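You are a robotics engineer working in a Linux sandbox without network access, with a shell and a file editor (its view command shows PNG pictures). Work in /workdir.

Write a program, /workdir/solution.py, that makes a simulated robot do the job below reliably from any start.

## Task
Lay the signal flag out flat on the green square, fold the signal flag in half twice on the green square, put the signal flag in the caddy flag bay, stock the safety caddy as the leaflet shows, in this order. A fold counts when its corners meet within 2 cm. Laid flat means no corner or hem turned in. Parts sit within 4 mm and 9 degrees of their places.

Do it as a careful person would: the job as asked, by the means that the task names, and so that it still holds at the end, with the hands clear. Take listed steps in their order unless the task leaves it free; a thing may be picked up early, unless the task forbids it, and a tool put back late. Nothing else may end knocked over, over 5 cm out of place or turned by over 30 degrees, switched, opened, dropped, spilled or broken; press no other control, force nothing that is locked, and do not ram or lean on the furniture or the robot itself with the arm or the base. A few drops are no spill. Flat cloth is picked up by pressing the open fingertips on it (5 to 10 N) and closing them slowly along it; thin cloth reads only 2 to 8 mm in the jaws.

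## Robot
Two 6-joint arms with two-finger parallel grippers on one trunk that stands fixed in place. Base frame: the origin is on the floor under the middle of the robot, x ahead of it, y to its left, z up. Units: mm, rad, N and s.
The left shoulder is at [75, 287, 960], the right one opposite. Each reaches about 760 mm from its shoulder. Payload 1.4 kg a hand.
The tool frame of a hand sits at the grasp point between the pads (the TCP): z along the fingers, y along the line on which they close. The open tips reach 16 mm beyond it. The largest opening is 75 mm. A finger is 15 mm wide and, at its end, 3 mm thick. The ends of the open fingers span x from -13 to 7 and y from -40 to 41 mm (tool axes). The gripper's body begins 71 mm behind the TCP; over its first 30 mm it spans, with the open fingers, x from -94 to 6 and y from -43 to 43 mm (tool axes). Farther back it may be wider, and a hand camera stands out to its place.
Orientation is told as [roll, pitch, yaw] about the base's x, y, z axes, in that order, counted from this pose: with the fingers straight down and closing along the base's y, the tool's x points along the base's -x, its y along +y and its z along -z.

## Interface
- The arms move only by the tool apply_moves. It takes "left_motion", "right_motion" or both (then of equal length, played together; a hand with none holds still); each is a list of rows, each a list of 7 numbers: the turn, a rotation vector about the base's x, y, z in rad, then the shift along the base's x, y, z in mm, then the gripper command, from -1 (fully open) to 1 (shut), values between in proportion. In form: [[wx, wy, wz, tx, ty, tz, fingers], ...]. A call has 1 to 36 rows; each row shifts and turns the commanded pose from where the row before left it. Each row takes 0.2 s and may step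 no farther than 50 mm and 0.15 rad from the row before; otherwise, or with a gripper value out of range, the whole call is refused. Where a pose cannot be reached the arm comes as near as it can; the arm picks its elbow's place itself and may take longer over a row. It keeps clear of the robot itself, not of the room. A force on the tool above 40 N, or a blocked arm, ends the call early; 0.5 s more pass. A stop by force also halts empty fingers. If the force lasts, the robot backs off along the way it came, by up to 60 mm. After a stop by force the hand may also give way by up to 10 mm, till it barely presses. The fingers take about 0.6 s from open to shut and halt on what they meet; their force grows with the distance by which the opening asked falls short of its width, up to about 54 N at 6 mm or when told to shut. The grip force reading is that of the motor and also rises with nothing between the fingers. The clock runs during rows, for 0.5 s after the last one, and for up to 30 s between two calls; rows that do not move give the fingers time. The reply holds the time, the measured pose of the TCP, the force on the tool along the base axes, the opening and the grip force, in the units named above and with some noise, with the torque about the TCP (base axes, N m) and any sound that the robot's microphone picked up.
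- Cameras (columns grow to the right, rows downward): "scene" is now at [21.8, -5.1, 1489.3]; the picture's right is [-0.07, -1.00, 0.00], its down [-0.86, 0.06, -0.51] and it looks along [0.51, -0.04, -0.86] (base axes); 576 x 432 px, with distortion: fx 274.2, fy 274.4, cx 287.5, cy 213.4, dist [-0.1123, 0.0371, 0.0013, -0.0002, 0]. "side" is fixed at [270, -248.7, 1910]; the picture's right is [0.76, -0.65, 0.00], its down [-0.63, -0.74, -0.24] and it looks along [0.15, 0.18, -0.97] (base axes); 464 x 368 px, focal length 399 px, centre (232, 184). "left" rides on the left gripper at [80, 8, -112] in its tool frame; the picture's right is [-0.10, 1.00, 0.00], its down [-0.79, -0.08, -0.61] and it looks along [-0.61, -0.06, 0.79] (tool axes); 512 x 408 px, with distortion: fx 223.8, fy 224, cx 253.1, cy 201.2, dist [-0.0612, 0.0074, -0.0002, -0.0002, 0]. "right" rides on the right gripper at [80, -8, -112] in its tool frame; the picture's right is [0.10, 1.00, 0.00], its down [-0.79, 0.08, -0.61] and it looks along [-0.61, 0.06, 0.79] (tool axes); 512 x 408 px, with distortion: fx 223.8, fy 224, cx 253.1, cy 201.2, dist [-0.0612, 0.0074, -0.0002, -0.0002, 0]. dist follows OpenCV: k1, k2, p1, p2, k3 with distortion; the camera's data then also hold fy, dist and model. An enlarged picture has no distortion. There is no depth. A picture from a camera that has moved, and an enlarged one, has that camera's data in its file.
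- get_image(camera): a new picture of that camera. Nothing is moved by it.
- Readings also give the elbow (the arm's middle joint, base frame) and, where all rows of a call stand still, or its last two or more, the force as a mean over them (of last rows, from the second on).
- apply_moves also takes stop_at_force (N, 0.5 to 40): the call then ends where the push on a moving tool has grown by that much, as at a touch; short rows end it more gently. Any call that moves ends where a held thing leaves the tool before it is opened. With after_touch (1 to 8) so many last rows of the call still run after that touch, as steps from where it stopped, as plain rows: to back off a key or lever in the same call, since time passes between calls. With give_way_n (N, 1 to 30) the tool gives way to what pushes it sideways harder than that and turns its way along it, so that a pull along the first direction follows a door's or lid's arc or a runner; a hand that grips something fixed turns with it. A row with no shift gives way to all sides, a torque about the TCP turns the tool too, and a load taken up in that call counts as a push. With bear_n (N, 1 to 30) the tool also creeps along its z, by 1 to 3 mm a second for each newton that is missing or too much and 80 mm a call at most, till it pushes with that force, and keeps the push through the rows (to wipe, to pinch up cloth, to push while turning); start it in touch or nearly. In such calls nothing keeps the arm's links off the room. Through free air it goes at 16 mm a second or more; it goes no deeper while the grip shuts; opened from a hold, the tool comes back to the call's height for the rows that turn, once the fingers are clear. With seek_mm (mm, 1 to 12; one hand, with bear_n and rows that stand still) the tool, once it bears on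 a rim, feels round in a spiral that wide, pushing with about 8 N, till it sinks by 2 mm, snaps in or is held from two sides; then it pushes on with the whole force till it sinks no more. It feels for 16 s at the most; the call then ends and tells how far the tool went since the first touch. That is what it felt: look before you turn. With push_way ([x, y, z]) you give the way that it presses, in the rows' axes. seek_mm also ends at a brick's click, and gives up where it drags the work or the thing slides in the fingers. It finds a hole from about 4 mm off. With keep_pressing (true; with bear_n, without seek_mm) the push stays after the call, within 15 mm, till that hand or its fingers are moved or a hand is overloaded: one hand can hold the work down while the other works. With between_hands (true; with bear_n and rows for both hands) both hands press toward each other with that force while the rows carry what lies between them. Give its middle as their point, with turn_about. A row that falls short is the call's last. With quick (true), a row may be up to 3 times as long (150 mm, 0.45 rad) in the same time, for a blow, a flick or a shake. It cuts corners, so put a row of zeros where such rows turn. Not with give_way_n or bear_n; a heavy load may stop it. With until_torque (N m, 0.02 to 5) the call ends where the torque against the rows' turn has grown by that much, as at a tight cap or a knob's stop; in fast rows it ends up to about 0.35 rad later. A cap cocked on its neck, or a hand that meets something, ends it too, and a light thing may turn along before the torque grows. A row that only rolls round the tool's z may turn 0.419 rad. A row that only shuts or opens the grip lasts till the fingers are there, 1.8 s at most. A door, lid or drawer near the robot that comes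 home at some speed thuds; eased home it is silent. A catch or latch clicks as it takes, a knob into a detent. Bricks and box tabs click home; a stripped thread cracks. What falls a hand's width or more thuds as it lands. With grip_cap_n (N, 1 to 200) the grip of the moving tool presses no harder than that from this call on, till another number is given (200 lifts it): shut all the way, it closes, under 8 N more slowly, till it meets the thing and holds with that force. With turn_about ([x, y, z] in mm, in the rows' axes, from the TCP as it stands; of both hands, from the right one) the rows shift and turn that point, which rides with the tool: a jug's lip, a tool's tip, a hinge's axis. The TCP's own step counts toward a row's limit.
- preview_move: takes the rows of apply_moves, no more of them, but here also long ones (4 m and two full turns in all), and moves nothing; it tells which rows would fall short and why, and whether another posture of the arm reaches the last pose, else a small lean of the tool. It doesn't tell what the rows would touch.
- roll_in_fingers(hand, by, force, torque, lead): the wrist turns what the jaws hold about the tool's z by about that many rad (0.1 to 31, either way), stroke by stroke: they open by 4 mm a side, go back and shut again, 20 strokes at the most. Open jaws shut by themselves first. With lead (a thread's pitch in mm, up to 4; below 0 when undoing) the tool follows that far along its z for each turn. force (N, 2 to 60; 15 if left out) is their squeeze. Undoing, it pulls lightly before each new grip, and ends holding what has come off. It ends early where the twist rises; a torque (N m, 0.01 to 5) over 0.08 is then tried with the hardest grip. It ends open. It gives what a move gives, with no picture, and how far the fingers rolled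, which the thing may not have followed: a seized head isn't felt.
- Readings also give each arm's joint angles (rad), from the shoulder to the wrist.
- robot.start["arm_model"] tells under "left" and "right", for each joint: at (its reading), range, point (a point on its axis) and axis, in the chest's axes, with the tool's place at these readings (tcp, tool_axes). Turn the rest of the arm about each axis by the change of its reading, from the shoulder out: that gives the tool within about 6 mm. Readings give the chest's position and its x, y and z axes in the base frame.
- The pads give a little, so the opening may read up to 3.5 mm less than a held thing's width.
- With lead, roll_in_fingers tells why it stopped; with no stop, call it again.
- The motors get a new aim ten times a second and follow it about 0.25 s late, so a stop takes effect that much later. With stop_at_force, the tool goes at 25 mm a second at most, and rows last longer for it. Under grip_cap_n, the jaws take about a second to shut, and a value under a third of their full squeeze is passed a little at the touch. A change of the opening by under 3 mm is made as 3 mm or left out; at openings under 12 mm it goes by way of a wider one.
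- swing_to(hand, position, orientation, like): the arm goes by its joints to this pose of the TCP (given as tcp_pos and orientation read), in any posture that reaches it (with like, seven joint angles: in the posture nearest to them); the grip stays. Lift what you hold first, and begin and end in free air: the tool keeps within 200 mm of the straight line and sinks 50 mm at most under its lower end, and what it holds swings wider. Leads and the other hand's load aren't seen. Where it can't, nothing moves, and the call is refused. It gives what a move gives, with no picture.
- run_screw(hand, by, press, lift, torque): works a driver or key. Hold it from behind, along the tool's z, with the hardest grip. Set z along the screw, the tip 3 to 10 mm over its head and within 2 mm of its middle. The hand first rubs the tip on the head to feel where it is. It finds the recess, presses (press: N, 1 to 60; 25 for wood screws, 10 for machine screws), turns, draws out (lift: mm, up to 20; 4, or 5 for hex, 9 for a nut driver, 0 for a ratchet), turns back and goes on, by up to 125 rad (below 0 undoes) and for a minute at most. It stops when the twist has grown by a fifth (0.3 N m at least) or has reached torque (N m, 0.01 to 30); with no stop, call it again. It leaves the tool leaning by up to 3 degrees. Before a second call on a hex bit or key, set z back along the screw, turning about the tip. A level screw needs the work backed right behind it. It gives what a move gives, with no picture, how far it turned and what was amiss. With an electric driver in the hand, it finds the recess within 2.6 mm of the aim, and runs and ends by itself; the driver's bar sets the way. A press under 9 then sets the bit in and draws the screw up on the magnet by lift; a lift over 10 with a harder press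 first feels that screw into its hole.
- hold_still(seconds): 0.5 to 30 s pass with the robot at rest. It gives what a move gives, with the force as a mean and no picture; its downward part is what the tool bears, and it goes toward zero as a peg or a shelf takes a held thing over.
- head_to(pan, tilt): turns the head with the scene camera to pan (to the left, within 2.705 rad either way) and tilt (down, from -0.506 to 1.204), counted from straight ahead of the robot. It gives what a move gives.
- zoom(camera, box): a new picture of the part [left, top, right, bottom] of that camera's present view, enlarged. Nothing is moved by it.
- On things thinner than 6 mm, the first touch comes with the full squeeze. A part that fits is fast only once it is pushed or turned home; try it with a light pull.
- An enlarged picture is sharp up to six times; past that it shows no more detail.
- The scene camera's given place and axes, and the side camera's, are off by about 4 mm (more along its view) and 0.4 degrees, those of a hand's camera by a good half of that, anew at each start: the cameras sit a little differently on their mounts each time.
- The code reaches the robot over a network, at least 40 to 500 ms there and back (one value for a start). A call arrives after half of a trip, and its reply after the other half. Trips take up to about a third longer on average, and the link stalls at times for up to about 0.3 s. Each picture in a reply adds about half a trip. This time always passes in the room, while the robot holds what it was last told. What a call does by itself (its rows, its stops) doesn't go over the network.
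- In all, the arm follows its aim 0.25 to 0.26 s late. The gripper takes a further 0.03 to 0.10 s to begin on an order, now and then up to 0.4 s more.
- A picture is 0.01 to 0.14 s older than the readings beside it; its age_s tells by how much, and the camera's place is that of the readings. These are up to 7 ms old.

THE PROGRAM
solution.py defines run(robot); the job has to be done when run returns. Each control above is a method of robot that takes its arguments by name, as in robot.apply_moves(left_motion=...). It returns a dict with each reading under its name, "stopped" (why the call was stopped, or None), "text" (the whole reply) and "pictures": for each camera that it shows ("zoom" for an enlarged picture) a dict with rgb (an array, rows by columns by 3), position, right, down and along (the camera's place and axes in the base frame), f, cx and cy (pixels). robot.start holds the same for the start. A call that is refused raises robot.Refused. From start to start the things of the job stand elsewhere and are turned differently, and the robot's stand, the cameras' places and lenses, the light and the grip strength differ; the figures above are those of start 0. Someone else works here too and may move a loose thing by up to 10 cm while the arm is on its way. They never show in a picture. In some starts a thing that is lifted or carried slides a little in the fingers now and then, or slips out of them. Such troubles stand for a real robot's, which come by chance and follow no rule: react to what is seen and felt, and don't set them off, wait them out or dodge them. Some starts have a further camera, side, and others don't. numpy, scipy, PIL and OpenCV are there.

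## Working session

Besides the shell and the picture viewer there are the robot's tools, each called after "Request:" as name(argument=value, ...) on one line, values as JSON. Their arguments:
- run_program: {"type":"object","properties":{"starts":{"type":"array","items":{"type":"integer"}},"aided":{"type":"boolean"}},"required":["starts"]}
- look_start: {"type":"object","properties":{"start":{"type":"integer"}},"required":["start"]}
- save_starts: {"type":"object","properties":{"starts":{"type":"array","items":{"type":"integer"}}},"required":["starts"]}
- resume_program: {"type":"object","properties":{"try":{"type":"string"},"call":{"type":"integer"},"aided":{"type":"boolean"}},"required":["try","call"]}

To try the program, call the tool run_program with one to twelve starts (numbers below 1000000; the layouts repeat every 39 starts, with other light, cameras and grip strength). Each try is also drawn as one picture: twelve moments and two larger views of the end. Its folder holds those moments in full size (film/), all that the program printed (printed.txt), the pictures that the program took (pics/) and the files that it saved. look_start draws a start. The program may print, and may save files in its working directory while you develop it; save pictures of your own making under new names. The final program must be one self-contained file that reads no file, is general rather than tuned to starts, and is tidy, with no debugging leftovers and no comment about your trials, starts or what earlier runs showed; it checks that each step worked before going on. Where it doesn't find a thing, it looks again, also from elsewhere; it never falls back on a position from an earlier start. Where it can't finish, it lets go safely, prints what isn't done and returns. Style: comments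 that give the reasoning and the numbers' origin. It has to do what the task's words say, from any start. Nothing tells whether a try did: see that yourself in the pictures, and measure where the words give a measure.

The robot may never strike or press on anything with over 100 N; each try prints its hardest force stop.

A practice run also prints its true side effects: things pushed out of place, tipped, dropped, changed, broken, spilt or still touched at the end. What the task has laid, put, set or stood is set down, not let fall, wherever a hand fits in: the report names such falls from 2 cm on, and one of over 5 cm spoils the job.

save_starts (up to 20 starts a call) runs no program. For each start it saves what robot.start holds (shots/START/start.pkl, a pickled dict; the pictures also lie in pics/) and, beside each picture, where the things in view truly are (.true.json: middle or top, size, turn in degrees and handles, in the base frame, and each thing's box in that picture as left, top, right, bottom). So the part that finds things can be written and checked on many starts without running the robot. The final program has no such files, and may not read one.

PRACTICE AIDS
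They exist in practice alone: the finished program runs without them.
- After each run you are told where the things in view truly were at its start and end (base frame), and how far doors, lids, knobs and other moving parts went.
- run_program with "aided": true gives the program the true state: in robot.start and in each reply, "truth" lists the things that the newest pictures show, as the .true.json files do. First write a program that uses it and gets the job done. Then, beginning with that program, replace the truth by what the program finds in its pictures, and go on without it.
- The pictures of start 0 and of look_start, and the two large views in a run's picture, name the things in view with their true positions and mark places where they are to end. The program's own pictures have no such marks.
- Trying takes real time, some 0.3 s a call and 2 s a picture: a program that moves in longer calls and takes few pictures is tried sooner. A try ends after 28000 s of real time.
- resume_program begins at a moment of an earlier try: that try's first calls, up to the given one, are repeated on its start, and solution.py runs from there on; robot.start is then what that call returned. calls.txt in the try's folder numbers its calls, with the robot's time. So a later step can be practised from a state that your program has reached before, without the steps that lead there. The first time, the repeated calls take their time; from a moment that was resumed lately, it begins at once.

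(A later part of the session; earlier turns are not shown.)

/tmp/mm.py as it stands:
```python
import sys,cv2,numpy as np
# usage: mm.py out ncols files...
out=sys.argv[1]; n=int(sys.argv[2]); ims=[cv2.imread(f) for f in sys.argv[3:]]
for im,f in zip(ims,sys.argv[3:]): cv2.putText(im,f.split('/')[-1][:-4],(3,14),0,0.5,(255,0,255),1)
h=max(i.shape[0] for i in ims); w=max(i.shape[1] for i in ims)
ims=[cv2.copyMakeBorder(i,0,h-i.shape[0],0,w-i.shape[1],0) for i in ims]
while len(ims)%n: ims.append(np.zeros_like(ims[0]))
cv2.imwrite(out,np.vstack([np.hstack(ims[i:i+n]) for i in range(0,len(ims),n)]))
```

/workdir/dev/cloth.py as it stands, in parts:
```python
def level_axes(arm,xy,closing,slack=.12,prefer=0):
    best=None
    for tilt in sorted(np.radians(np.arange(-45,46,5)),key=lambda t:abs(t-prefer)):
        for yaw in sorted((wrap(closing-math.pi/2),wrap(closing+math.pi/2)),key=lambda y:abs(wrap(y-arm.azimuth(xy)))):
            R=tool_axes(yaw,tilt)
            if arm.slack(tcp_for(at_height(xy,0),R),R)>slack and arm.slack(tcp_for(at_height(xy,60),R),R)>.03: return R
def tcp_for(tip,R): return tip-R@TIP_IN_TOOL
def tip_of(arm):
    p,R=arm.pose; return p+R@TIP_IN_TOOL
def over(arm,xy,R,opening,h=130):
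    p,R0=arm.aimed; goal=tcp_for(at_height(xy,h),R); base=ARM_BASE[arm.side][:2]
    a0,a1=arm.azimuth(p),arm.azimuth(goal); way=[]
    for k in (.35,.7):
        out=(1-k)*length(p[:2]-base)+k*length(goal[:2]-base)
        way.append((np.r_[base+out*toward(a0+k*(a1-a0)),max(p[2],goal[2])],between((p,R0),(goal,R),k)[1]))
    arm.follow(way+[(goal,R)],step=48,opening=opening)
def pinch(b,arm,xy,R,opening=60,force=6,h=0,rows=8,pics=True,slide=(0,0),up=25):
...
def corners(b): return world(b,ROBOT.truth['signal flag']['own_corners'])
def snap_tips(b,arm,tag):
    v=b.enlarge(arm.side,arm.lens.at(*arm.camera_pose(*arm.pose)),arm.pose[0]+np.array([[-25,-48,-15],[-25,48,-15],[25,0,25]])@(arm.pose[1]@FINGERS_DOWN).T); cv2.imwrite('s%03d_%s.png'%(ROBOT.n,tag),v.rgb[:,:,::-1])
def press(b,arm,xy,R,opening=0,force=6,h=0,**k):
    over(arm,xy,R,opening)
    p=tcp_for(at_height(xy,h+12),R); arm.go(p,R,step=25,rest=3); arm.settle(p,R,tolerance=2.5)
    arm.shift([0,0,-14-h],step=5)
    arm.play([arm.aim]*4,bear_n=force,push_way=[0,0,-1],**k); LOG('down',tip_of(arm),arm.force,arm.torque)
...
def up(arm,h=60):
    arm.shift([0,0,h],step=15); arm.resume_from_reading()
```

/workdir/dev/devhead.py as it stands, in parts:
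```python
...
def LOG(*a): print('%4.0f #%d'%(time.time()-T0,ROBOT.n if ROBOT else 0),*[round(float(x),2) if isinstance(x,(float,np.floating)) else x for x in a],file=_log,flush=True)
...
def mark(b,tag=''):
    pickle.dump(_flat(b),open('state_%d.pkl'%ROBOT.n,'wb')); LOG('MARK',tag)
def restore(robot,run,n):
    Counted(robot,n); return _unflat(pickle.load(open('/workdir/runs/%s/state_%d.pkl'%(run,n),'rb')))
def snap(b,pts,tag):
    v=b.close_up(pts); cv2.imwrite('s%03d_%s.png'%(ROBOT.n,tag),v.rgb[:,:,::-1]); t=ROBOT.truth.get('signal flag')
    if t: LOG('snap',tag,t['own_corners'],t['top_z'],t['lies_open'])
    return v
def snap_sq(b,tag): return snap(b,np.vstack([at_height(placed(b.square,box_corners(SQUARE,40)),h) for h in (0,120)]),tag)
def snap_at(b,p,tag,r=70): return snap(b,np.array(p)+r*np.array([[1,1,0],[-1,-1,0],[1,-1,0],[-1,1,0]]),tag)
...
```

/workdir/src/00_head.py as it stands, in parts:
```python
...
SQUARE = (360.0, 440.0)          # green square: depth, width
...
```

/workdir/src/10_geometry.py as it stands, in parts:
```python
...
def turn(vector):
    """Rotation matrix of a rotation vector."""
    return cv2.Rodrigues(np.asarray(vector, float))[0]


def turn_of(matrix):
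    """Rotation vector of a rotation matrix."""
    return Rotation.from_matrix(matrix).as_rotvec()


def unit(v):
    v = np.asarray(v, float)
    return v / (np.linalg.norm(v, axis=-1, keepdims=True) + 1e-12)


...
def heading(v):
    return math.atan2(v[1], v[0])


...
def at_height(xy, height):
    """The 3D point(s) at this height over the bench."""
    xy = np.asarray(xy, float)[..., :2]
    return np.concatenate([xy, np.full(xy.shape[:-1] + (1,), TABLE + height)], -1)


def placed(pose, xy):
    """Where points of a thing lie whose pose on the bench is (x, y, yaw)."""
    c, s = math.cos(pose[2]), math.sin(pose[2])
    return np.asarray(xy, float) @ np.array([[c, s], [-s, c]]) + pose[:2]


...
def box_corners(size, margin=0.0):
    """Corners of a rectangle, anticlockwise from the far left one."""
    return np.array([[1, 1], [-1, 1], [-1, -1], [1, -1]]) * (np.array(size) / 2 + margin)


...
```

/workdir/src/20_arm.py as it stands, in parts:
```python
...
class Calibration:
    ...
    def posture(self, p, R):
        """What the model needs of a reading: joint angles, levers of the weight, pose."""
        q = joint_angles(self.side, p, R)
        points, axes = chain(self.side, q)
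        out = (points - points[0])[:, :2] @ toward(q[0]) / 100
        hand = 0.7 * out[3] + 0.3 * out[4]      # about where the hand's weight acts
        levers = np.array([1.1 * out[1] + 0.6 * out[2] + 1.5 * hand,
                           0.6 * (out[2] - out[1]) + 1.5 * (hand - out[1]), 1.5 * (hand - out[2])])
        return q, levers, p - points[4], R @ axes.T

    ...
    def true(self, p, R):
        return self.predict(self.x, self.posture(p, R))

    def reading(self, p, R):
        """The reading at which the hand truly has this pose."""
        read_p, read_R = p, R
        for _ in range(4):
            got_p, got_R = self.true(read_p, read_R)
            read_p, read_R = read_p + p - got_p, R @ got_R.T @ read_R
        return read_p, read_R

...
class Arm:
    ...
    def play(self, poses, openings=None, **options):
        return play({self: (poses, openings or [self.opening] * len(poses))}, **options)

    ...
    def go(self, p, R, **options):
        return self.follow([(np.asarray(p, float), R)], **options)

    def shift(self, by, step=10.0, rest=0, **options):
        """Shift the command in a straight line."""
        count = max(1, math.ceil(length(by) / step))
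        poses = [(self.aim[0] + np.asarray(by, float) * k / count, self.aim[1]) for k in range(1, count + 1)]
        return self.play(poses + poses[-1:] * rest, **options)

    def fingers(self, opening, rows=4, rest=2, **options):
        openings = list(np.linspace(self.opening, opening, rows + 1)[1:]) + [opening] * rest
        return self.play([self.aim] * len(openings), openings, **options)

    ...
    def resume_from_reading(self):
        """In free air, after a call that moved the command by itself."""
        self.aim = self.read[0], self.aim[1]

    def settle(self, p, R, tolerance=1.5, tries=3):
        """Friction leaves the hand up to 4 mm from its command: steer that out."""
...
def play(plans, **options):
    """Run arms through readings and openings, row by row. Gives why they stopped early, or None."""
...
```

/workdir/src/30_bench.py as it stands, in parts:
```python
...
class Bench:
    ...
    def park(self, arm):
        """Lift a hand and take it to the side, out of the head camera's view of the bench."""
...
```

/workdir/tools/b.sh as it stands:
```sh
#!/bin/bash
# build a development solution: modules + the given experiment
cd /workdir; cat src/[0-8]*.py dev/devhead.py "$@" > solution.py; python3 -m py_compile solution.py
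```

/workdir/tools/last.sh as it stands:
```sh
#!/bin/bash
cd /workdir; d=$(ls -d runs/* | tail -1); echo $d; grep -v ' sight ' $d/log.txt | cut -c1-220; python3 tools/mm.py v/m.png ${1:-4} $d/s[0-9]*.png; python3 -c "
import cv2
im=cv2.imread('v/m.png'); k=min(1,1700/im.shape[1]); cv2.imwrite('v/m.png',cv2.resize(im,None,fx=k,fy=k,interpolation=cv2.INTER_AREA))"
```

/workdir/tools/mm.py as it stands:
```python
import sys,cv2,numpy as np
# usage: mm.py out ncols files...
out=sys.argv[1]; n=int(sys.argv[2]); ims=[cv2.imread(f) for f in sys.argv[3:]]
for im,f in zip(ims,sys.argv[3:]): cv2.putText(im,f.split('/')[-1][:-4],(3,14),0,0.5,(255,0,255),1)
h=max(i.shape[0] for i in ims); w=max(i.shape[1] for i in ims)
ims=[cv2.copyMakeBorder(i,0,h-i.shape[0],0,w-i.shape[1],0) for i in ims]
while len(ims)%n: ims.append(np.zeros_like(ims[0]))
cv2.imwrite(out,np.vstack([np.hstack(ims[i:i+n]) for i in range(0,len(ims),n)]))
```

View /workdir/v/m.png

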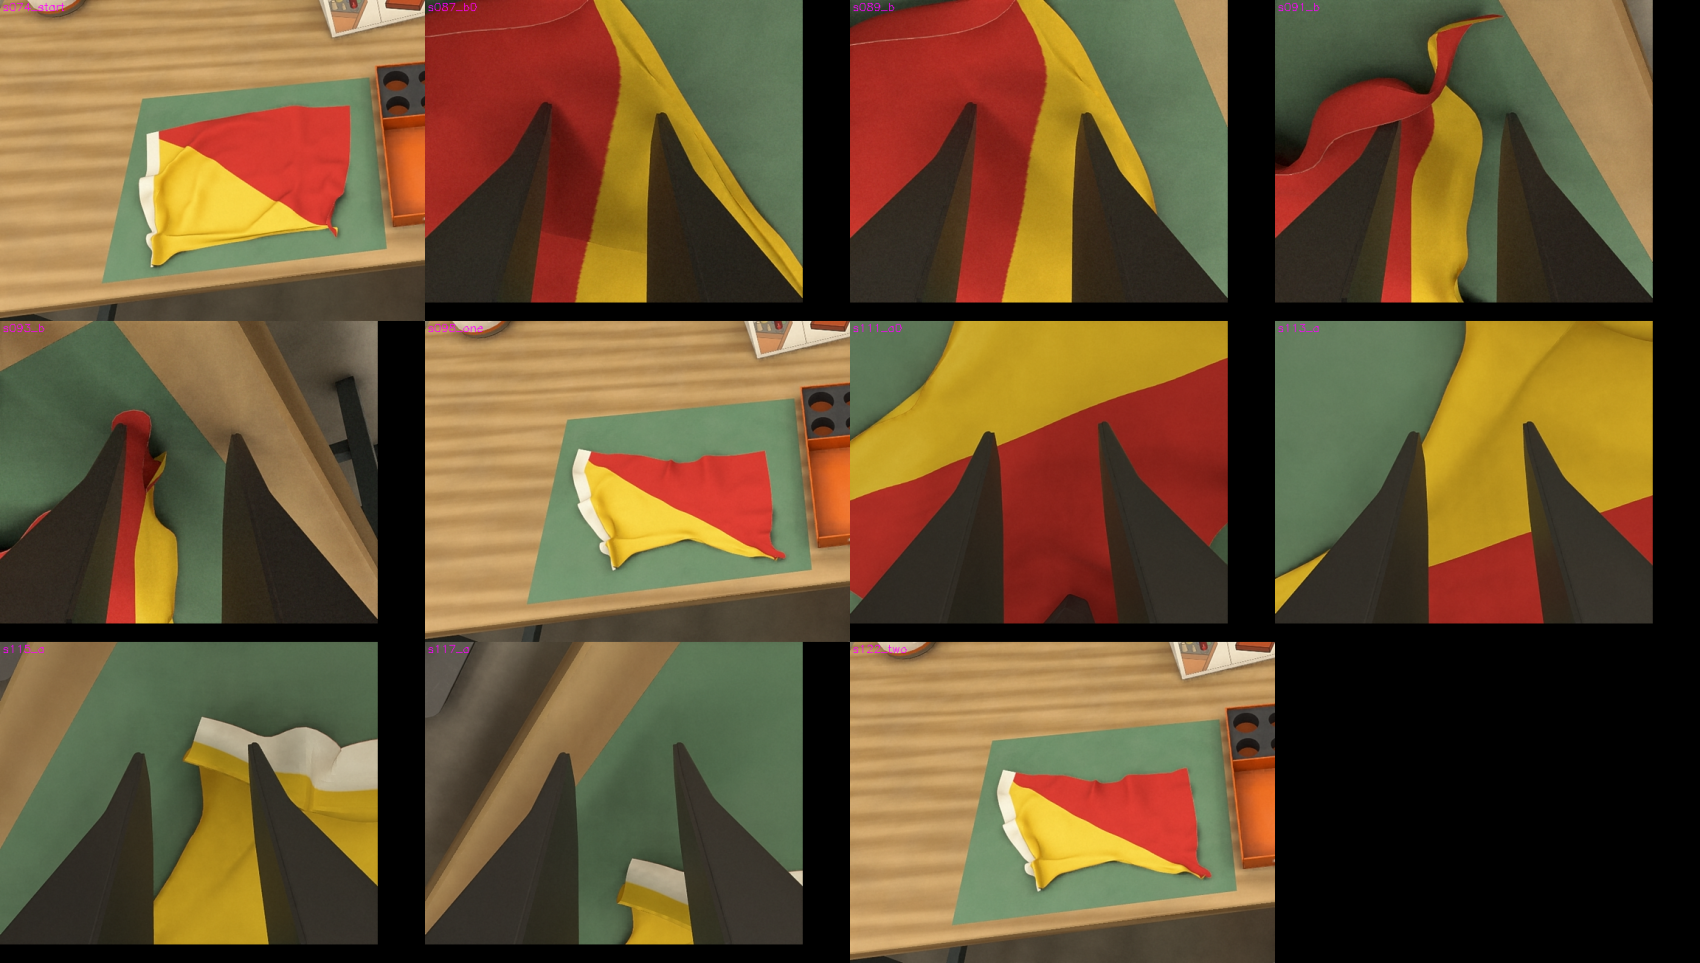

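```bash
cd /workdir; cat > dev/e10.py <<'E'
def run(robot):
    b=restore(robot,'009_start0',38); L,R=b.left,b.right; snap_sq(b,'start')
    A,B,C,D=corners(b); u=unit(D-A); v=np.array([u[1],-u[0]])
    f=unit(B-C); g=np.array([-f[1],f[0]]); d=unit(f+g); LOG(d)
    xy=C+d*34; RL=level_axes(L,xy,heading(d)+math.pi/2); arm=L; LOG(RL)
    over(arm,xy,RL,48)
    p=tcp_for(at_height(xy,12),RL); arm.go(p,RL,step=25,rest=3); arm.settle(p,RL,tolerance=2)
    for k in range(12):
        arm.shift([0,0,-5 if k<2 else -1.5],rest=2); LOG('z',arm.aim[0][2],arm.read[0][2],tip_of(arm),arm.force,arm.torque)
        if k>=2: mark(b)
    snap_tips(b,arm,'down')
E
tools/b.sh dev/cloth.py dev/e10.py
```

```text
(no output)
```

Request:
resume_program(try="009_start0", call=38, aided=true)

```text
start 0: the program ran to its end; ended at 93 s after 16 calls; force stops 0; side effects: signal flag is still touched; picture: runs/015_start0/film.png
truly, at the start (base frame, mm): signal flag middle [485.0, 176.0, 743.0], its own corners [[326.0, 320.0, 740.0], [334.0, 25.0, 740.0], [550.0, 239.0, 741.0], [629.0, 351.0, 740.0]], 74% lying open; green square top [485.0, 215.0, 740.0], turned -90.0 degrees; caddy flag bay top [437.0, -135.0, 744.0], turned -90.0 degrees; signal horn middle [485.0, -342.0, 804.0], turned 43.0 degrees; flashlight middle [572.0, -547.0, 797.0], turned 57.0 degrees; spare plug tube middle [487.0, -420.0, 790.0], turned -137.0 degrees; shear pin tube middle [365.0, -455.0, 775.0], turned -53.0 degrees; large bung middle [425.0, -474.0, 782.0], turned 18.0 degrees; medium bung middle [553.0, -440.0, 776.0], turned -125.0 degrees; small bung middle [420.0, -359.0, 770.0], turned -109.0 degrees; patch tub middle [360.0, -324.0, 778.0], turned -177.0 degrees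; safety caddy middle [500.0, -135.0, 760.0], turned -90.0 degrees
truly, at the end (base frame, mm): signal flag middle [485.0, 176.0, 743.0], its own corners [[326.0, 320.0, 740.0], [334.0, 25.0, 740.0], [550.0, 239.0, 741.0], [629.0, 351.0, 740.0]], 74% lying open; green square top [485.0, 215.0, 740.0], turned -90.0 degrees; caddy flag bay top [437.0, -135.0, 744.0], turned -90.0 degrees; signal horn middle [485.0, -342.0, 804.0], turned 43.0 degrees; flashlight middle [572.0, -547.0, 797.0], turned 57.0 degrees; spare plug tube middle [487.0, -420.0, 790.0], turned -137.0 degrees; shear pin tube middle [365.0, -455.0, 775.0], turned -53.0 degrees; large bung middle [425.0, -474.0, 782.0], turned 18.0 degrees; medium bung middle [553.0, -440.0, 776.0], turned -125.0 degrees; small bung middle [420.0, -359.0, 770.0], turned -109.0 degrees; patch tub middle [360.0, -324.0, 778.0], turned -177.0 degrees; safety caddy middle [500.0, -135.0, 760.0], turned -90.0 degrees
```

```bash
cd /workdir; tools/last.sh 4 | grep -v MARK
```

```text
runs/015_start0
   1 #39 snap start [[326.0, 320.0, 740.0], [334.0, 25.0, 740.0], [550.0, 239.0, 741.0], [629.0, 351.0, 740.0]] 769.0 0.74
   1 #39 [ 0. -1.]
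   1 #39 [[ 0. -1.  0.]
 [-1. -0.  0.]
 [ 0.  0. -1.]]
   5 #42 z 763.92 767.5 [543.24 207.19 750.51] [-0.48  0.33  0.5 ] [ 0.01 -0.01  0.  ]
   6 #43 z 758.92 762.6 [543.16 207.39 745.6 ] [-0.48  0.01  0.9 ] [ 0.    0.02 -0.05]
   7 #44 z 757.42 759.7 [543.02 208.   742.63] [-2.66  0.58  0.52] [-0.02  0.   -0.02]
   8 #45 z 755.92 759.2 [543.21 208.11 742.12] [-2.41  0.27  0.92] [ 0.    0.   -0.01]
  10 #46 z 754.42 757.2 [542.83 207.68 740.12] [-1.32  0.21  0.71] [ 0.03  0.02 -0.04]
  11 #47 z 752.92 756.2 [542.93 208.   739.12] [-2.52  0.26  1.05] [-0.01 -0.05 -0.02]
  12 #48 z 751.42 754.5 [543.33 208.32 737.43] [-2.26  0.01  1.1 ] [ 0.02  0.02 -0.03]
  14 #49 z 749.92 753.8 [542.91 207.59 736.69] [-2.57  0.15  1.86] [ 0.06  0.07 -0.01]
  19 #50 z 748.42 753.5 [542.71 207.79 736.4 ] [-1.68  0.72  4.2 ] [ 0.01  0.13 -0.05]
  24 #51 z 746.92 753.2 [542.23 207.03 736.1 ] [-0.67  0.97  6.05] [ 0.06  0.12 -0.04]
  28 #52 z 745.42 753.0 [541.94 206.89 735.91] [0.88 0.84 7.55] [ 0.06  0.19 -0.03]
  33 #53 z 743.92 752.7 [541.7  206.96 735.58] [1.09 1.21 9.24] [0.09 0.22 0.  ]
```

View /workdir/v/m.png

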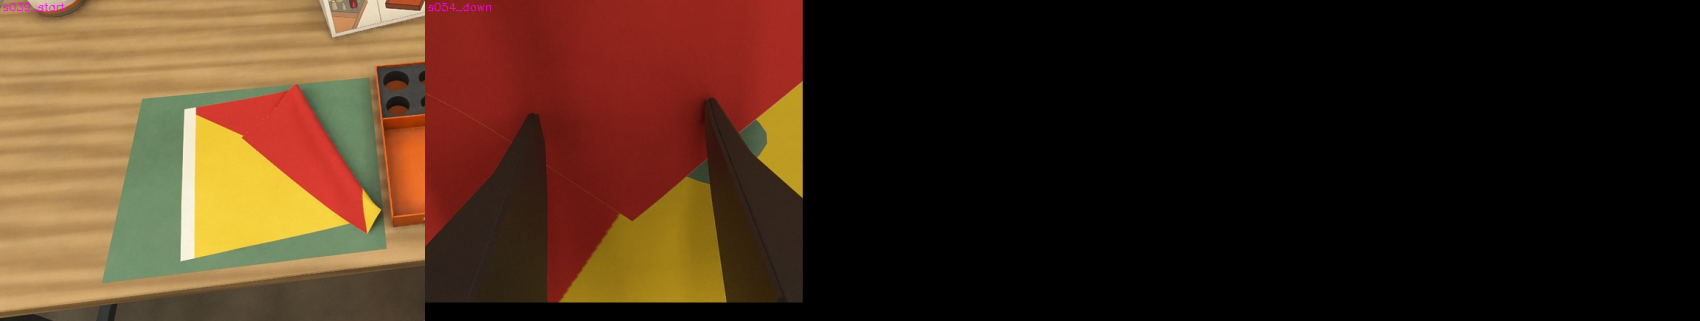

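```bash
cd /workdir; cat > dev/e11.py <<'E'
def run(robot):
    b=restore(robot,'015_start0',N); L,R=b.left,b.right; arm=L
    snap_tips(b,arm,'down')
    for o in (32,16,0):
        arm.fingers(o,rows=3,rest=0 if o else 2); LOG('shut',o,tip_of(arm),arm.force,arm.gap); snap_tips(b,arm,'o%d'%o)
    s=arm.shift([0,0,35],step=6,rest=2); LOG('up',tip_of(arm),arm.force,arm.gap,s); snap_tips(b,arm,'up'); snap_sq(b,'up'); mark(b)
E
echo "N=49" > dev/n.py; tools/b.sh dev/cloth.py dev/n.py dev/e11.py
```

```text
(no output)
```

Request:
resume_program(try="015_start0", call=49, aided=true)

```text
start 0: the program ran to its end; ended at 98 s after 10 calls; force stops 0; side effects: signal flag is still touched; picture: runs/016_start0/film.png
truly, at the start (base frame, mm): signal flag middle [485.0, 176.0, 743.0], its own corners [[326.0, 320.0, 740.0], [334.0, 25.0, 740.0], [550.0, 239.0, 741.0], [629.0, 351.0, 740.0]], 74% lying open; green square top [485.0, 215.0, 740.0], turned -90.0 degrees; caddy flag bay top [437.0, -135.0, 744.0], turned -90.0 degrees; signal horn middle [485.0, -342.0, 804.0], turned 43.0 degrees; flashlight middle [572.0, -547.0, 797.0], turned 57.0 degrees; spare plug tube middle [487.0, -420.0, 790.0], turned -137.0 degrees; shear pin tube middle [365.0, -455.0, 775.0], turned -53.0 degrees; large bung middle [425.0, -474.0, 782.0], turned 18.0 degrees; medium bung middle [553.0, -440.0, 776.0], turned -125.0 degrees; small bung middle [420.0, -359.0, 770.0], turned -109.0 degrees; patch tub middle [360.0, -324.0, 778.0], turned -177.0 degrees; safety caddy middle [500.0, -135.0, 760.0], turned -90.0 degrees
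truly, at the end (base frame, mm): signal flag middle [498.0, 178.0, 745.0], its own corners [[349.0, 327.0, 740.0], [341.0, 51.0, 741.0], [552.0, 238.0, 771.0], [644.0, 345.0, 740.0]], 71% lying open; green square top [485.0, 215.0, 740.0], turned -90.0 degrees; caddy flag bay top [437.0, -135.0, 744.0], turned -90.0 degrees; signal horn middle [485.0, -342.0, 804.0], turned 43.0 degrees; flashlight middle [572.0, -547.0, 797.0], turned 57.0 degrees; spare plug tube middle [487.0, -420.0, 790.0], turned -137.0 degrees; shear pin tube middle [365.0, -455.0, 775.0], turned -53.0 degrees; large bung middle [425.0, -474.0, 782.0], turned 18.0 degrees; medium bung middle [553.0, -440.0, 776.0], turned -125.0 degrees; small bung middle [420.0, -359.0, 770.0], turned -109.0 degrees; patch tub middle [360.0, -324.0, 778.0], turned -177.0 degrees; safety caddy middle [500.0, -135.0, 760.0], turned -90.0 degrees
```

```bash
cd /workdir; tools/last.sh 3 | grep -v MARK
```

```text
runs/016_start0
  23 #51 shut 32 [542.5  207.09 736.3 ] [1.14 0.53 4.76] 32.2
  33 #53 shut 16 [543.65 206.2  736.29] [-1.81  0.37  2.64] 14.4
  47 #55 shut 0 [544.   206.   736.25] [0.13 0.25 2.63] 1.6
  60 #57 up [542.25 206.75 765.03] [ 0.72 -0.25 -1.52] 1.6 None
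  64 #59 snap up [[349.0, 327.0, 740.0], [341.0, 51.0, 741.0], [552.0, 238.0, 771.0], [644.0, 345.0, 740.0]] 780.0 0.71
```

View /workdir/v/m.png

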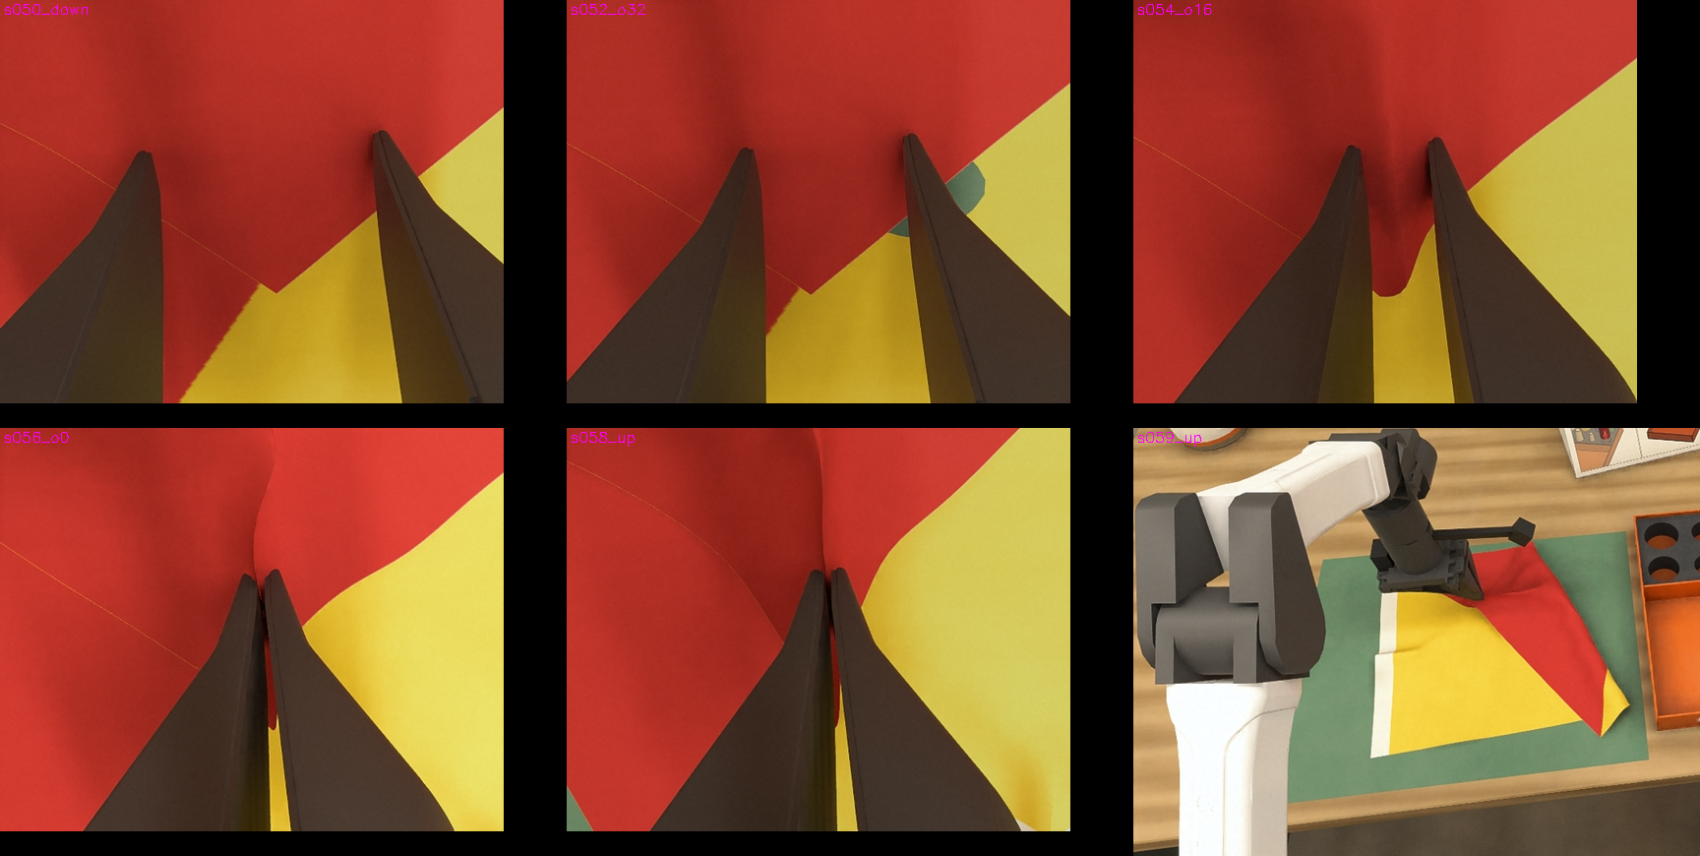

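```bash
cd /workdir; cat >> dev/cloth.py <<'E'
def unpinch(b,arm,opening=60,force=5,rows=8,slide=(0,0),pics=True):
    arm.play([arm.aim]*5,bear_n=force,push_way=[0,0,-1]); LOG('down',tip_of(arm),arm.force,arm.torque)
    ks=list(np.linspace(0,1,rows+1)[1:])+[1]; p0,R0=arm.aim
    arm.play([(p0+k*np.r_[slide,0],R0) for k in ks],[opening*k for k in ks],bear_n=force,push_way=[0,0,-1]); LOG('opened',tip_of(arm),arm.force,arm.gap)
    if pics: snap_tips(b,arm,'opened')
    up(arm)
def snap_big(b,tag): return snap(b,np.vstack([at_height(placed(b.square,box_corners(SQUARE,20)),h) for h in (0,250)]),tag)
E
cat > dev/e12.py <<'E'
def run(robot):
    b=restore(robot,'009_start0',38); L,R=b.left,b.right; snap_sq(b,'start')
    A,B,C,D=corners(b); u=unit(D-A); v=np.array([u[1],-u[0]])
    pa=(A+D)/2+40*v-10*u
    RL=level_axes(L,pa,heading(v))
    if not pinch(b,L,pa,RL,opening=60,pics=False): return
    for s,h in ((20,80),(70,160),(120,220),(170,270),(220,310)):
        L.go(tcp_for(at_height(pa+s*v,h),RL),RL,step=25,rest=1); snap_big(b,'h%d'%h); mark(b)
    for s,h in ((130,240),(30,130),(-40,50),(-70,6)):
        L.go(tcp_for(at_height(pa+s*v,h),RL),RL,step=25,rest=1); snap_big(b,'h%d'%h)
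    unpinch(b,L); b.park(L); snap_sq(b,'end'); mark(b)
E
tools/b.sh dev/cloth.py dev/e12.py
```

```text
(no output)
```

Request:
resume_program(try="009_start0", call=38, aided=true)

```text
start 0: the program crashed; ended at 103 s after 24 calls; force stops 0; side effects: signal flag is still touched; picture: runs/017_start0/film.png
truly, at the start (base frame, mm): signal flag middle [485.0, 176.0, 743.0], its own corners [[326.0, 320.0, 740.0], [334.0, 25.0, 740.0], [550.0, 239.0, 741.0], [629.0, 351.0, 740.0]], 74% lying open; green square top [485.0, 215.0, 740.0], turned -90.0 degrees; caddy flag bay top [437.0, -135.0, 744.0], turned -90.0 degrees; signal horn middle [485.0, -342.0, 804.0], turned 43.0 degrees; flashlight middle [572.0, -547.0, 797.0], turned 57.0 degrees; spare plug tube middle [487.0, -420.0, 790.0], turned -137.0 degrees; shear pin tube middle [365.0, -455.0, 775.0], turned -53.0 degrees; large bung middle [425.0, -474.0, 782.0], turned 18.0 degrees; medium bung middle [553.0, -440.0, 776.0], turned -125.0 degrees; small bung middle [420.0, -359.0, 770.0], turned -109.0 degrees; patch tub middle [360.0, -324.0, 778.0], turned -177.0 degrees; safety caddy middle [500.0, -135.0, 760.0], turned -90.0 degrees
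truly, at the end (base frame, mm): signal flag middle [479.0, 221.0, 767.0], its own corners [[359.0, 356.0, 752.0], [425.0, 24.0, 740.0], [514.0, 167.0, 741.0], [535.0, 292.0, 740.0]], 48% lying open; green square top [485.0, 215.0, 740.0], turned -90.0 degrees; caddy flag bay top [437.0, -135.0, 744.0], turned -90.0 degrees; signal horn middle [485.0, -342.0, 804.0], turned 43.0 degrees; flashlight middle [572.0, -547.0, 797.0], turned 57.0 degrees; spare plug tube middle [487.0, -420.0, 790.0], turned -137.0 degrees; shear pin tube middle [365.0, -455.0, 775.0], turned -53.0 degrees; large bung middle [425.0, -474.0, 782.0], turned 18.0 degrees; medium bung middle [553.0, -440.0, 776.0], turned -125.0 degrees; small bung middle [420.0, -359.0, 770.0], turned -109.0 degrees; patch tub middle [360.0, -324.0, 778.0], turned -177.0 degrees
Traceback (most recent call last):
  File "solution.py", line 880, in run
    L.go(tcp_for(at_height(pa+s*v,h),RL),RL,step=25,rest=1); snap_big(b,'h%d'%h)
    ~~~~^^^^^^^^^^^^^^^^^^^^^^^^^^^^^^^^^^^^^^^^^^^^^^^^^^^
  File "solution.py", line 501, in go
    return self.follow([(np.asarray(p, float), R)], **options)
           ~~~~~~~~~~~^^^^^^^^^^^^^^^^^^^^^^^^^^^^^^^^^^^^^^^^
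  File "solution.py", line 498, in follow
    return follow({self: way}, openings=None if opening is None else {self: opening}, **options)
  File "solution.py", line 584, in follow
    rows += divide(last, readings, min(49.0, 1.5 * step))
            ~~~~~~^^^^^^^^^^^^^^^^^^^^^^^^^^^^^^^^^^^^^^^
  File "solution.py", line 574, in divide
    count = max(max(length(b[arm][0] - a[arm][0]) / step,
  File "solution.py", line 575, in <genexpr>
    length(turn_of(b[arm][1] @ a[arm][1].T)) / min(0.14, step / 120)) for arm in a)
           ~~~~~~~^^^^^^^^^^^^^^^^^^^^^^^^^
  File "solution.py", line 48, in turn_of
    return Rotation.from_matrix(matrix).as_rotvec()
           ~~~~~~~~~~~~~~~~~~~~^^^^^^^^
  File "scipy/spatial/transform/_rotation.pyx", line 1143, in scipy.spatial.transform._rotation.Rotation.from_matrix
ValueError: Non-positive determinant (left-handed or null coordinate frame) in rotation matrix 0: [[ 0. -0.  0.]
 [-0.  0. -0.]
 [ 0. -0.  0.]].
```

```bash
cd /workdir; tools/last.sh 4 | grep -v MARK
```

```text
runs/017_start0
   1 #39 snap start [[326.0, 320.0, 740.0], [334.0, 25.0, 740.0], [550.0, 239.0, 741.0], [629.0, 351.0, 740.0]] 769.0 0.74
   8 #44 down [462.74 295.66 735.25] [-1.52  0.92  5.4 ] [-0.15 -0.07  0.01]
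  17 #45 shut [462.27 295.09 735.49] [1.03 0.28 7.32] 1.8
  24 #46 up [463.37 296.01 752.66] [ 0.12  0.01 -1.58] 1.8 None
  32 #48 snap h80 [[362.0, 334.0, 792.0], [339.0, 54.0, 740.0], [547.0, 263.0, 791.0], [543.0, 359.0, 749.0]] 839.0 0.55
  41 #50 snap h160 [[362.0, 279.0, 874.0], [345.0, 52.0, 756.0], [543.0, 238.0, 860.0], [579.0, 268.0, 812.0]] 919.0 0.34
  49 #52 snap h220 [[373.0, 184.0, 892.0], [398.0, 18.0, 751.0], [535.0, 201.0, 913.0], [539.0, 230.0, 860.0]] 983.0 0.26
  57 #54 snap h270 [[382.0, 140.0, 928.0], [406.0, 21.0, 741.0], [538.0, 150.0, 963.0], [560.0, 185.0, 917.0]] 1031.0 0.21
  65 #56 snap h310 [[396.0, 98.0, 957.0], [441.0, -18.0, 756.0], [544.0, 98.0, 1003.0], [562.0, 141.0, 959.0]] 1070.0 0.2
  75 #58 snap h240 [[374.0, 187.0, 920.0], [449.0, -8.0, 740.0], [532.0, 160.0, 927.0], [538.0, 217.0, 888.0]] 1008.0 0.25
  84 #60 snap h130 [[363.0, 295.0, 826.0], [448.0, 8.0, 776.0], [523.0, 134.0, 780.0], [534.0, 293.0, 764.0]] 894.0 0.4
  93 #62 snap h50 [[359.0, 356.0, 752.0], [426.0, 24.0, 740.0], [514.0, 168.0, 741.0], [535.0, 292.0, 740.0]] 824.0 0.48
```

View /workdir/v/m.png

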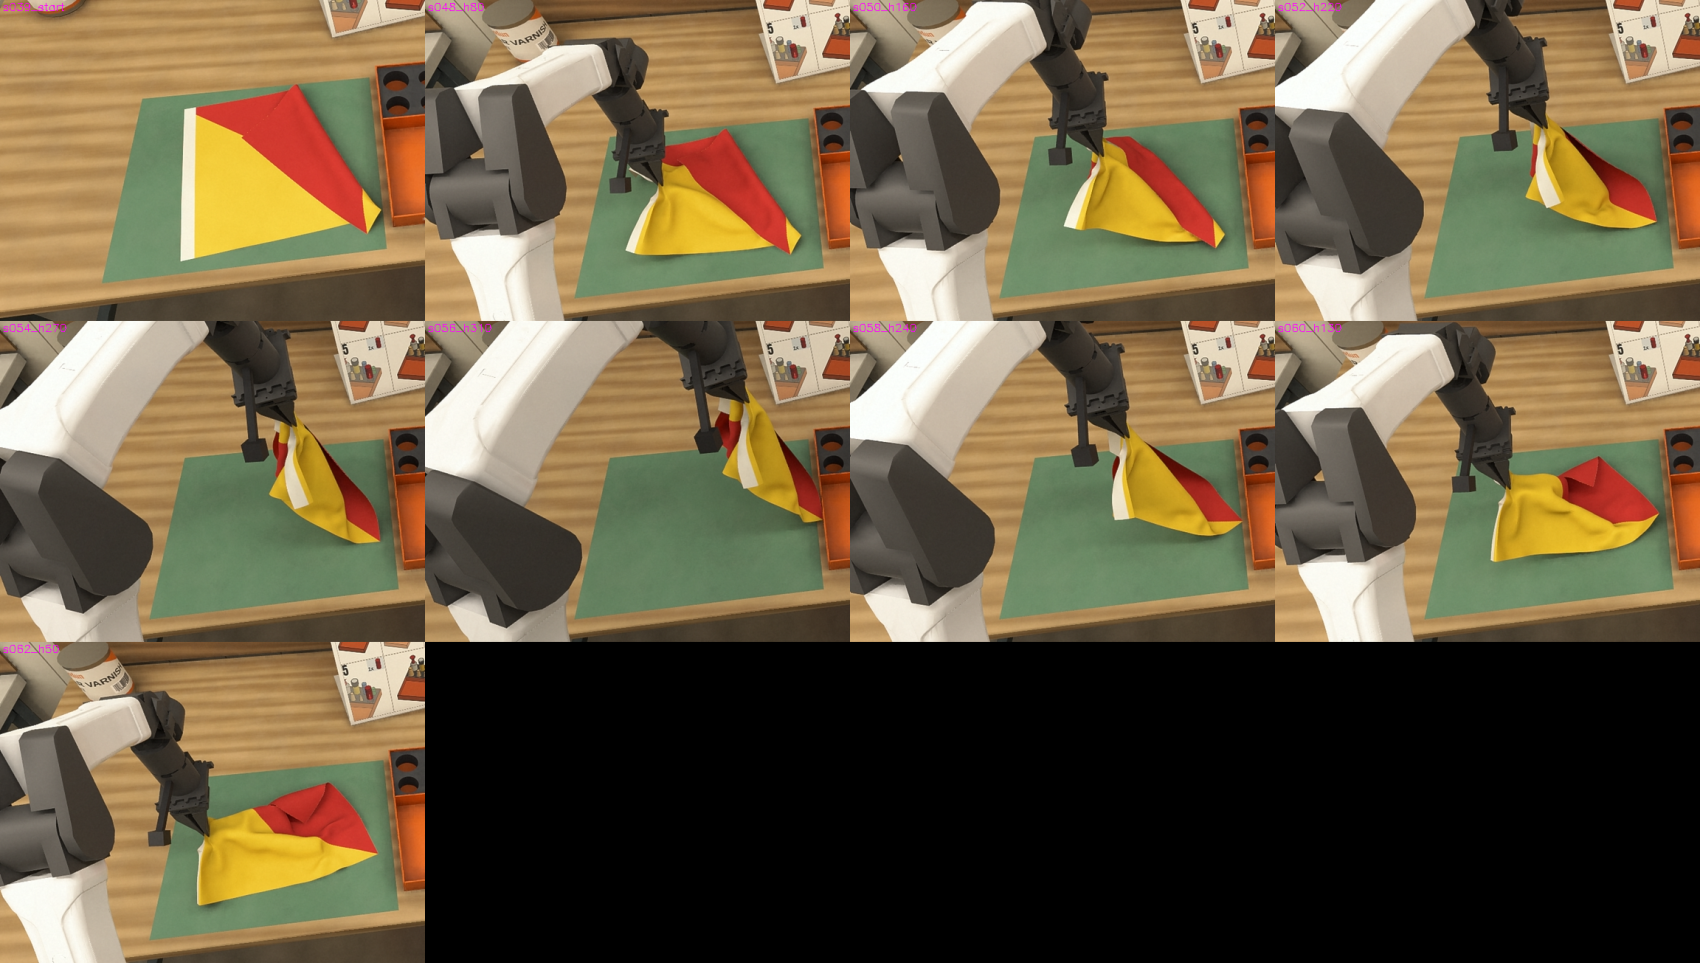

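```bash
cd /workdir; python3 - <<'E'
s=open('src/20_arm.py').read()
s=s.replace('''        read_p, read_R = p, R
        for _ in range(4):
            got_p, got_R = self.true(read_p, read_R)
            read_p, read_R = read_p + p - got_p, R @ got_R.T @ read_R''','''        read_p, read_R = p, turn(turn_of(R))
        for _ in range(4):
            got_p, got_R = self.true(read_p, read_R)
            read_p, read_R = read_p + p - got_p, turn(turn_of(R @ got_R.T)) @ read_R''')
s=s.replace("return q, levers, p - points[4], R @ axes.T","return q, levers, p - points[4], turn(turn_of(R @ axes.T))")
open('src/20_arm.py','w').write(s)
E
cat > dev/e13.py <<'E'
def run(robot):
    b=restore(robot,'009_start0',38); L,R=b.left,b.right; snap_sq(b,'start'); arm=L
    A,B,C,D=corners(b); u=unit(D-A); v=np.array([u[1],-u[0]])
    xy=A+16*u+19*v; RL=level_axes(L,xy,heading(v))
    press(b,L,xy,RL,50,6); snap_tips(b,arm,'down')
    for o in (38,26,14,6,0):
        arm.fingers(o,rows=2,rest=0 if o else 2,bear_n=6,push_way=[0,0,-1]); LOG('shut',o,tip_of(arm),arm.force,arm.gap); snap_tips(b,arm,'o%d'%o)
    s=arm.shift([0,0,35],step=6,rest=2); arm.resume_from_reading(); LOG('up',tip_of(arm),arm.force,arm.gap,s); snap_tips(b,arm,'up'); mark(b)
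    if arm.gap>.3:
        L.go(tcp_for(at_height(xy,3),RL),RL,step=10,rest=1); unpinch(b,L,50)
    b.park(L); snap_sq(b,'end')
E
tools/b.sh dev/cloth.py dev/e13.py
```

```text
(no output)
```

Request:
resume_program(try="009_start0", call=38, aided=true)

```text
start 0: the program ran to its end; ended at 113 s after 25 calls; force stops 0; side effects: none; picture: runs/018_start0/film.png
truly, at the start (base frame, mm): signal flag middle [485.0, 176.0, 743.0], its own corners [[326.0, 320.0, 740.0], [334.0, 25.0, 740.0], [550.0, 239.0, 741.0], [629.0, 351.0, 740.0]], 74% lying open; green square top [485.0, 215.0, 740.0], turned -90.0 degrees; caddy flag bay top [437.0, -135.0, 744.0], turned -90.0 degrees; signal horn middle [485.0, -342.0, 804.0], turned 43.0 degrees; flashlight middle [572.0, -547.0, 797.0], turned 57.0 degrees; spare plug tube middle [487.0, -420.0, 790.0], turned -137.0 degrees; shear pin tube middle [365.0, -455.0, 775.0], turned -53.0 degrees; large bung middle [425.0, -474.0, 782.0], turned 18.0 degrees; medium bung middle [553.0, -440.0, 776.0], turned -125.0 degrees; small bung middle [420.0, -359.0, 770.0], turned -109.0 degrees; patch tub middle [360.0, -324.0, 778.0], turned -177.0 degrees; safety caddy middle [500.0, -135.0, 760.0], turned -90.0 degrees
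truly, at the end (base frame, mm): signal flag middle [474.0, 190.0, 744.0], its own corners [[322.0, 301.0, 742.0], [318.0, 48.0, 740.0], [544.0, 253.0, 742.0], [618.0, 361.0, 740.0]], 70% lying open; green square top [485.0, 215.0, 740.0], turned -90.0 degrees; caddy flag bay top [437.0, -135.0, 744.0], turned -90.0 degrees; signal horn middle [485.0, -342.0, 804.0], turned 43.0 degrees; flashlight middle [572.0, -547.0, 797.0], turned 57.0 degrees; spare plug tube middle [487.0, -420.0, 790.0], turned -137.0 degrees; shear pin tube middle [365.0, -455.0, 775.0], turned -53.0 degrees; large bung middle [425.0, -474.0, 782.0], turned 18.0 degrees; medium bung middle [553.0, -440.0, 776.0], turned -125.0 degrees; small bung middle [420.0, -359.0, 770.0], turned -109.0 degrees; patch tub middle [360.0, -324.0, 778.0], turned -177.0 degrees
```

```bash
cd /workdir; tools/last.sh 4 | grep -v MARK
```

```text
runs/018_start0
   1 #39 snap start [[326.0, 320.0, 740.0], [334.0, 25.0, 740.0], [550.0, 239.0, 741.0], [629.0, 351.0, 740.0]] 769.0 0.74
   8 #43 down [334.67 303.55 736.09] [0.1  0.9  9.02] [-0.39 -0.22  0.05]
  15 #45 shut 38 [335.3  301.9  736.16] [1.92 0.3  6.71] 37.8
  23 #47 shut 26 [334.95 302.56 735.9 ] [1.18 0.56 8.49] 25.9
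  32 #49 shut 14 [334.73 301.69 736.07] [0.23 0.22 7.92] 14.1
  46 #51 shut 6 [334.54 301.45 736.07] [0.43 0.22 7.47] 6.4
  62 #53 shut 0 [334.64 301.46 736.18] [-0.13 -0.13  7.39] 1.8
  69 #55 up [337.32 302.12 767.96] [-0.17  0.04 -1.14] 1.8 None
  79 #58 down [335.66 304.01 736.24] [-0.35 -0.3   2.29] [-0.04 -0.06  0.01]
  86 #59 opened [333.78 307.52 736.7 ] [0.29 1.21 6.81] 49.4
  94 #63 snap end [[322.0, 301.0, 742.0], [318.0, 48.0, 740.0], [544.0, 253.0, 742.0], [618.0, 361.0, 740.0]] 767.0 0.7
```

View /workdir/v/m.png

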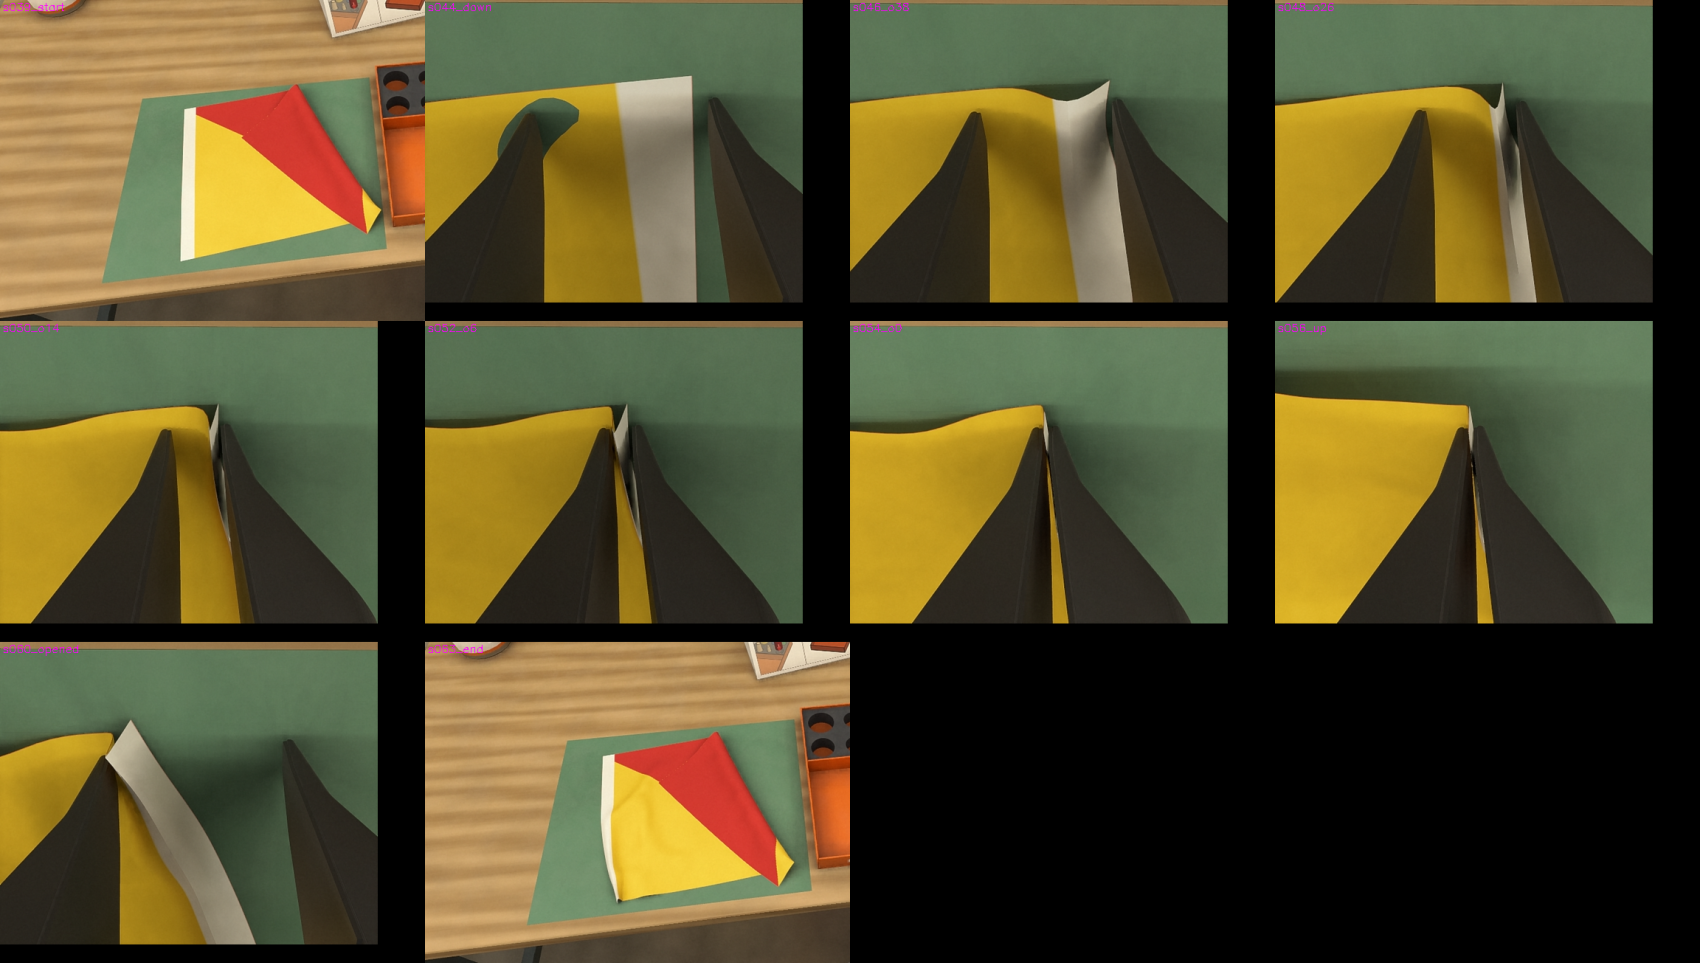

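```bash
cd /workdir; cat > dev/e14.py <<'E'
def run(robot):
    b=restore(robot,'009_start0',38); L,R=b.left,b.right; snap_sq(b,'start'); arm=L
    A,B,C,D=corners(b); u=unit(D-A); v=np.array([u[1],-u[0]])
    f=unit(B-C); g=np.array([-f[1],f[0]]); d=unit(f+g)
    xy=C+d*6; RL=level_axes(L,xy,heading(d))
    press(b,L,xy,RL,56,5); snap_tips(b,arm,'down')
    for o in (38,22,10):
        arm.fingers(o,rows=2,rest=0,bear_n=5,push_way=[0,0,-1]); LOG('shut',o,tip_of(arm),arm.force,arm.gap); snap_tips(b,arm,'o%d'%o); mark(b)
    for o in (30,45,58):
        arm.fingers(o,rows=2,rest=0,bear_n=5,push_way=[0,0,-1]); LOG('open',o,tip_of(arm),arm.force,arm.gap); snap_tips(b,arm,'o%d'%o); mark(b)
    s=arm.shift([0,0,12],step=6,rest=2); arm.resume_from_reading(); LOG('up',tip_of(arm),arm.force,arm.gap,s); snap_tips(b,arm,'up'); mark(b)
    b.park(L); snap_sq(b,'end'); snap_at(b,at_height(C,0),'C',80)
E
tools/b.sh dev/cloth.py dev/e14.py
```

```text
(no output)
```

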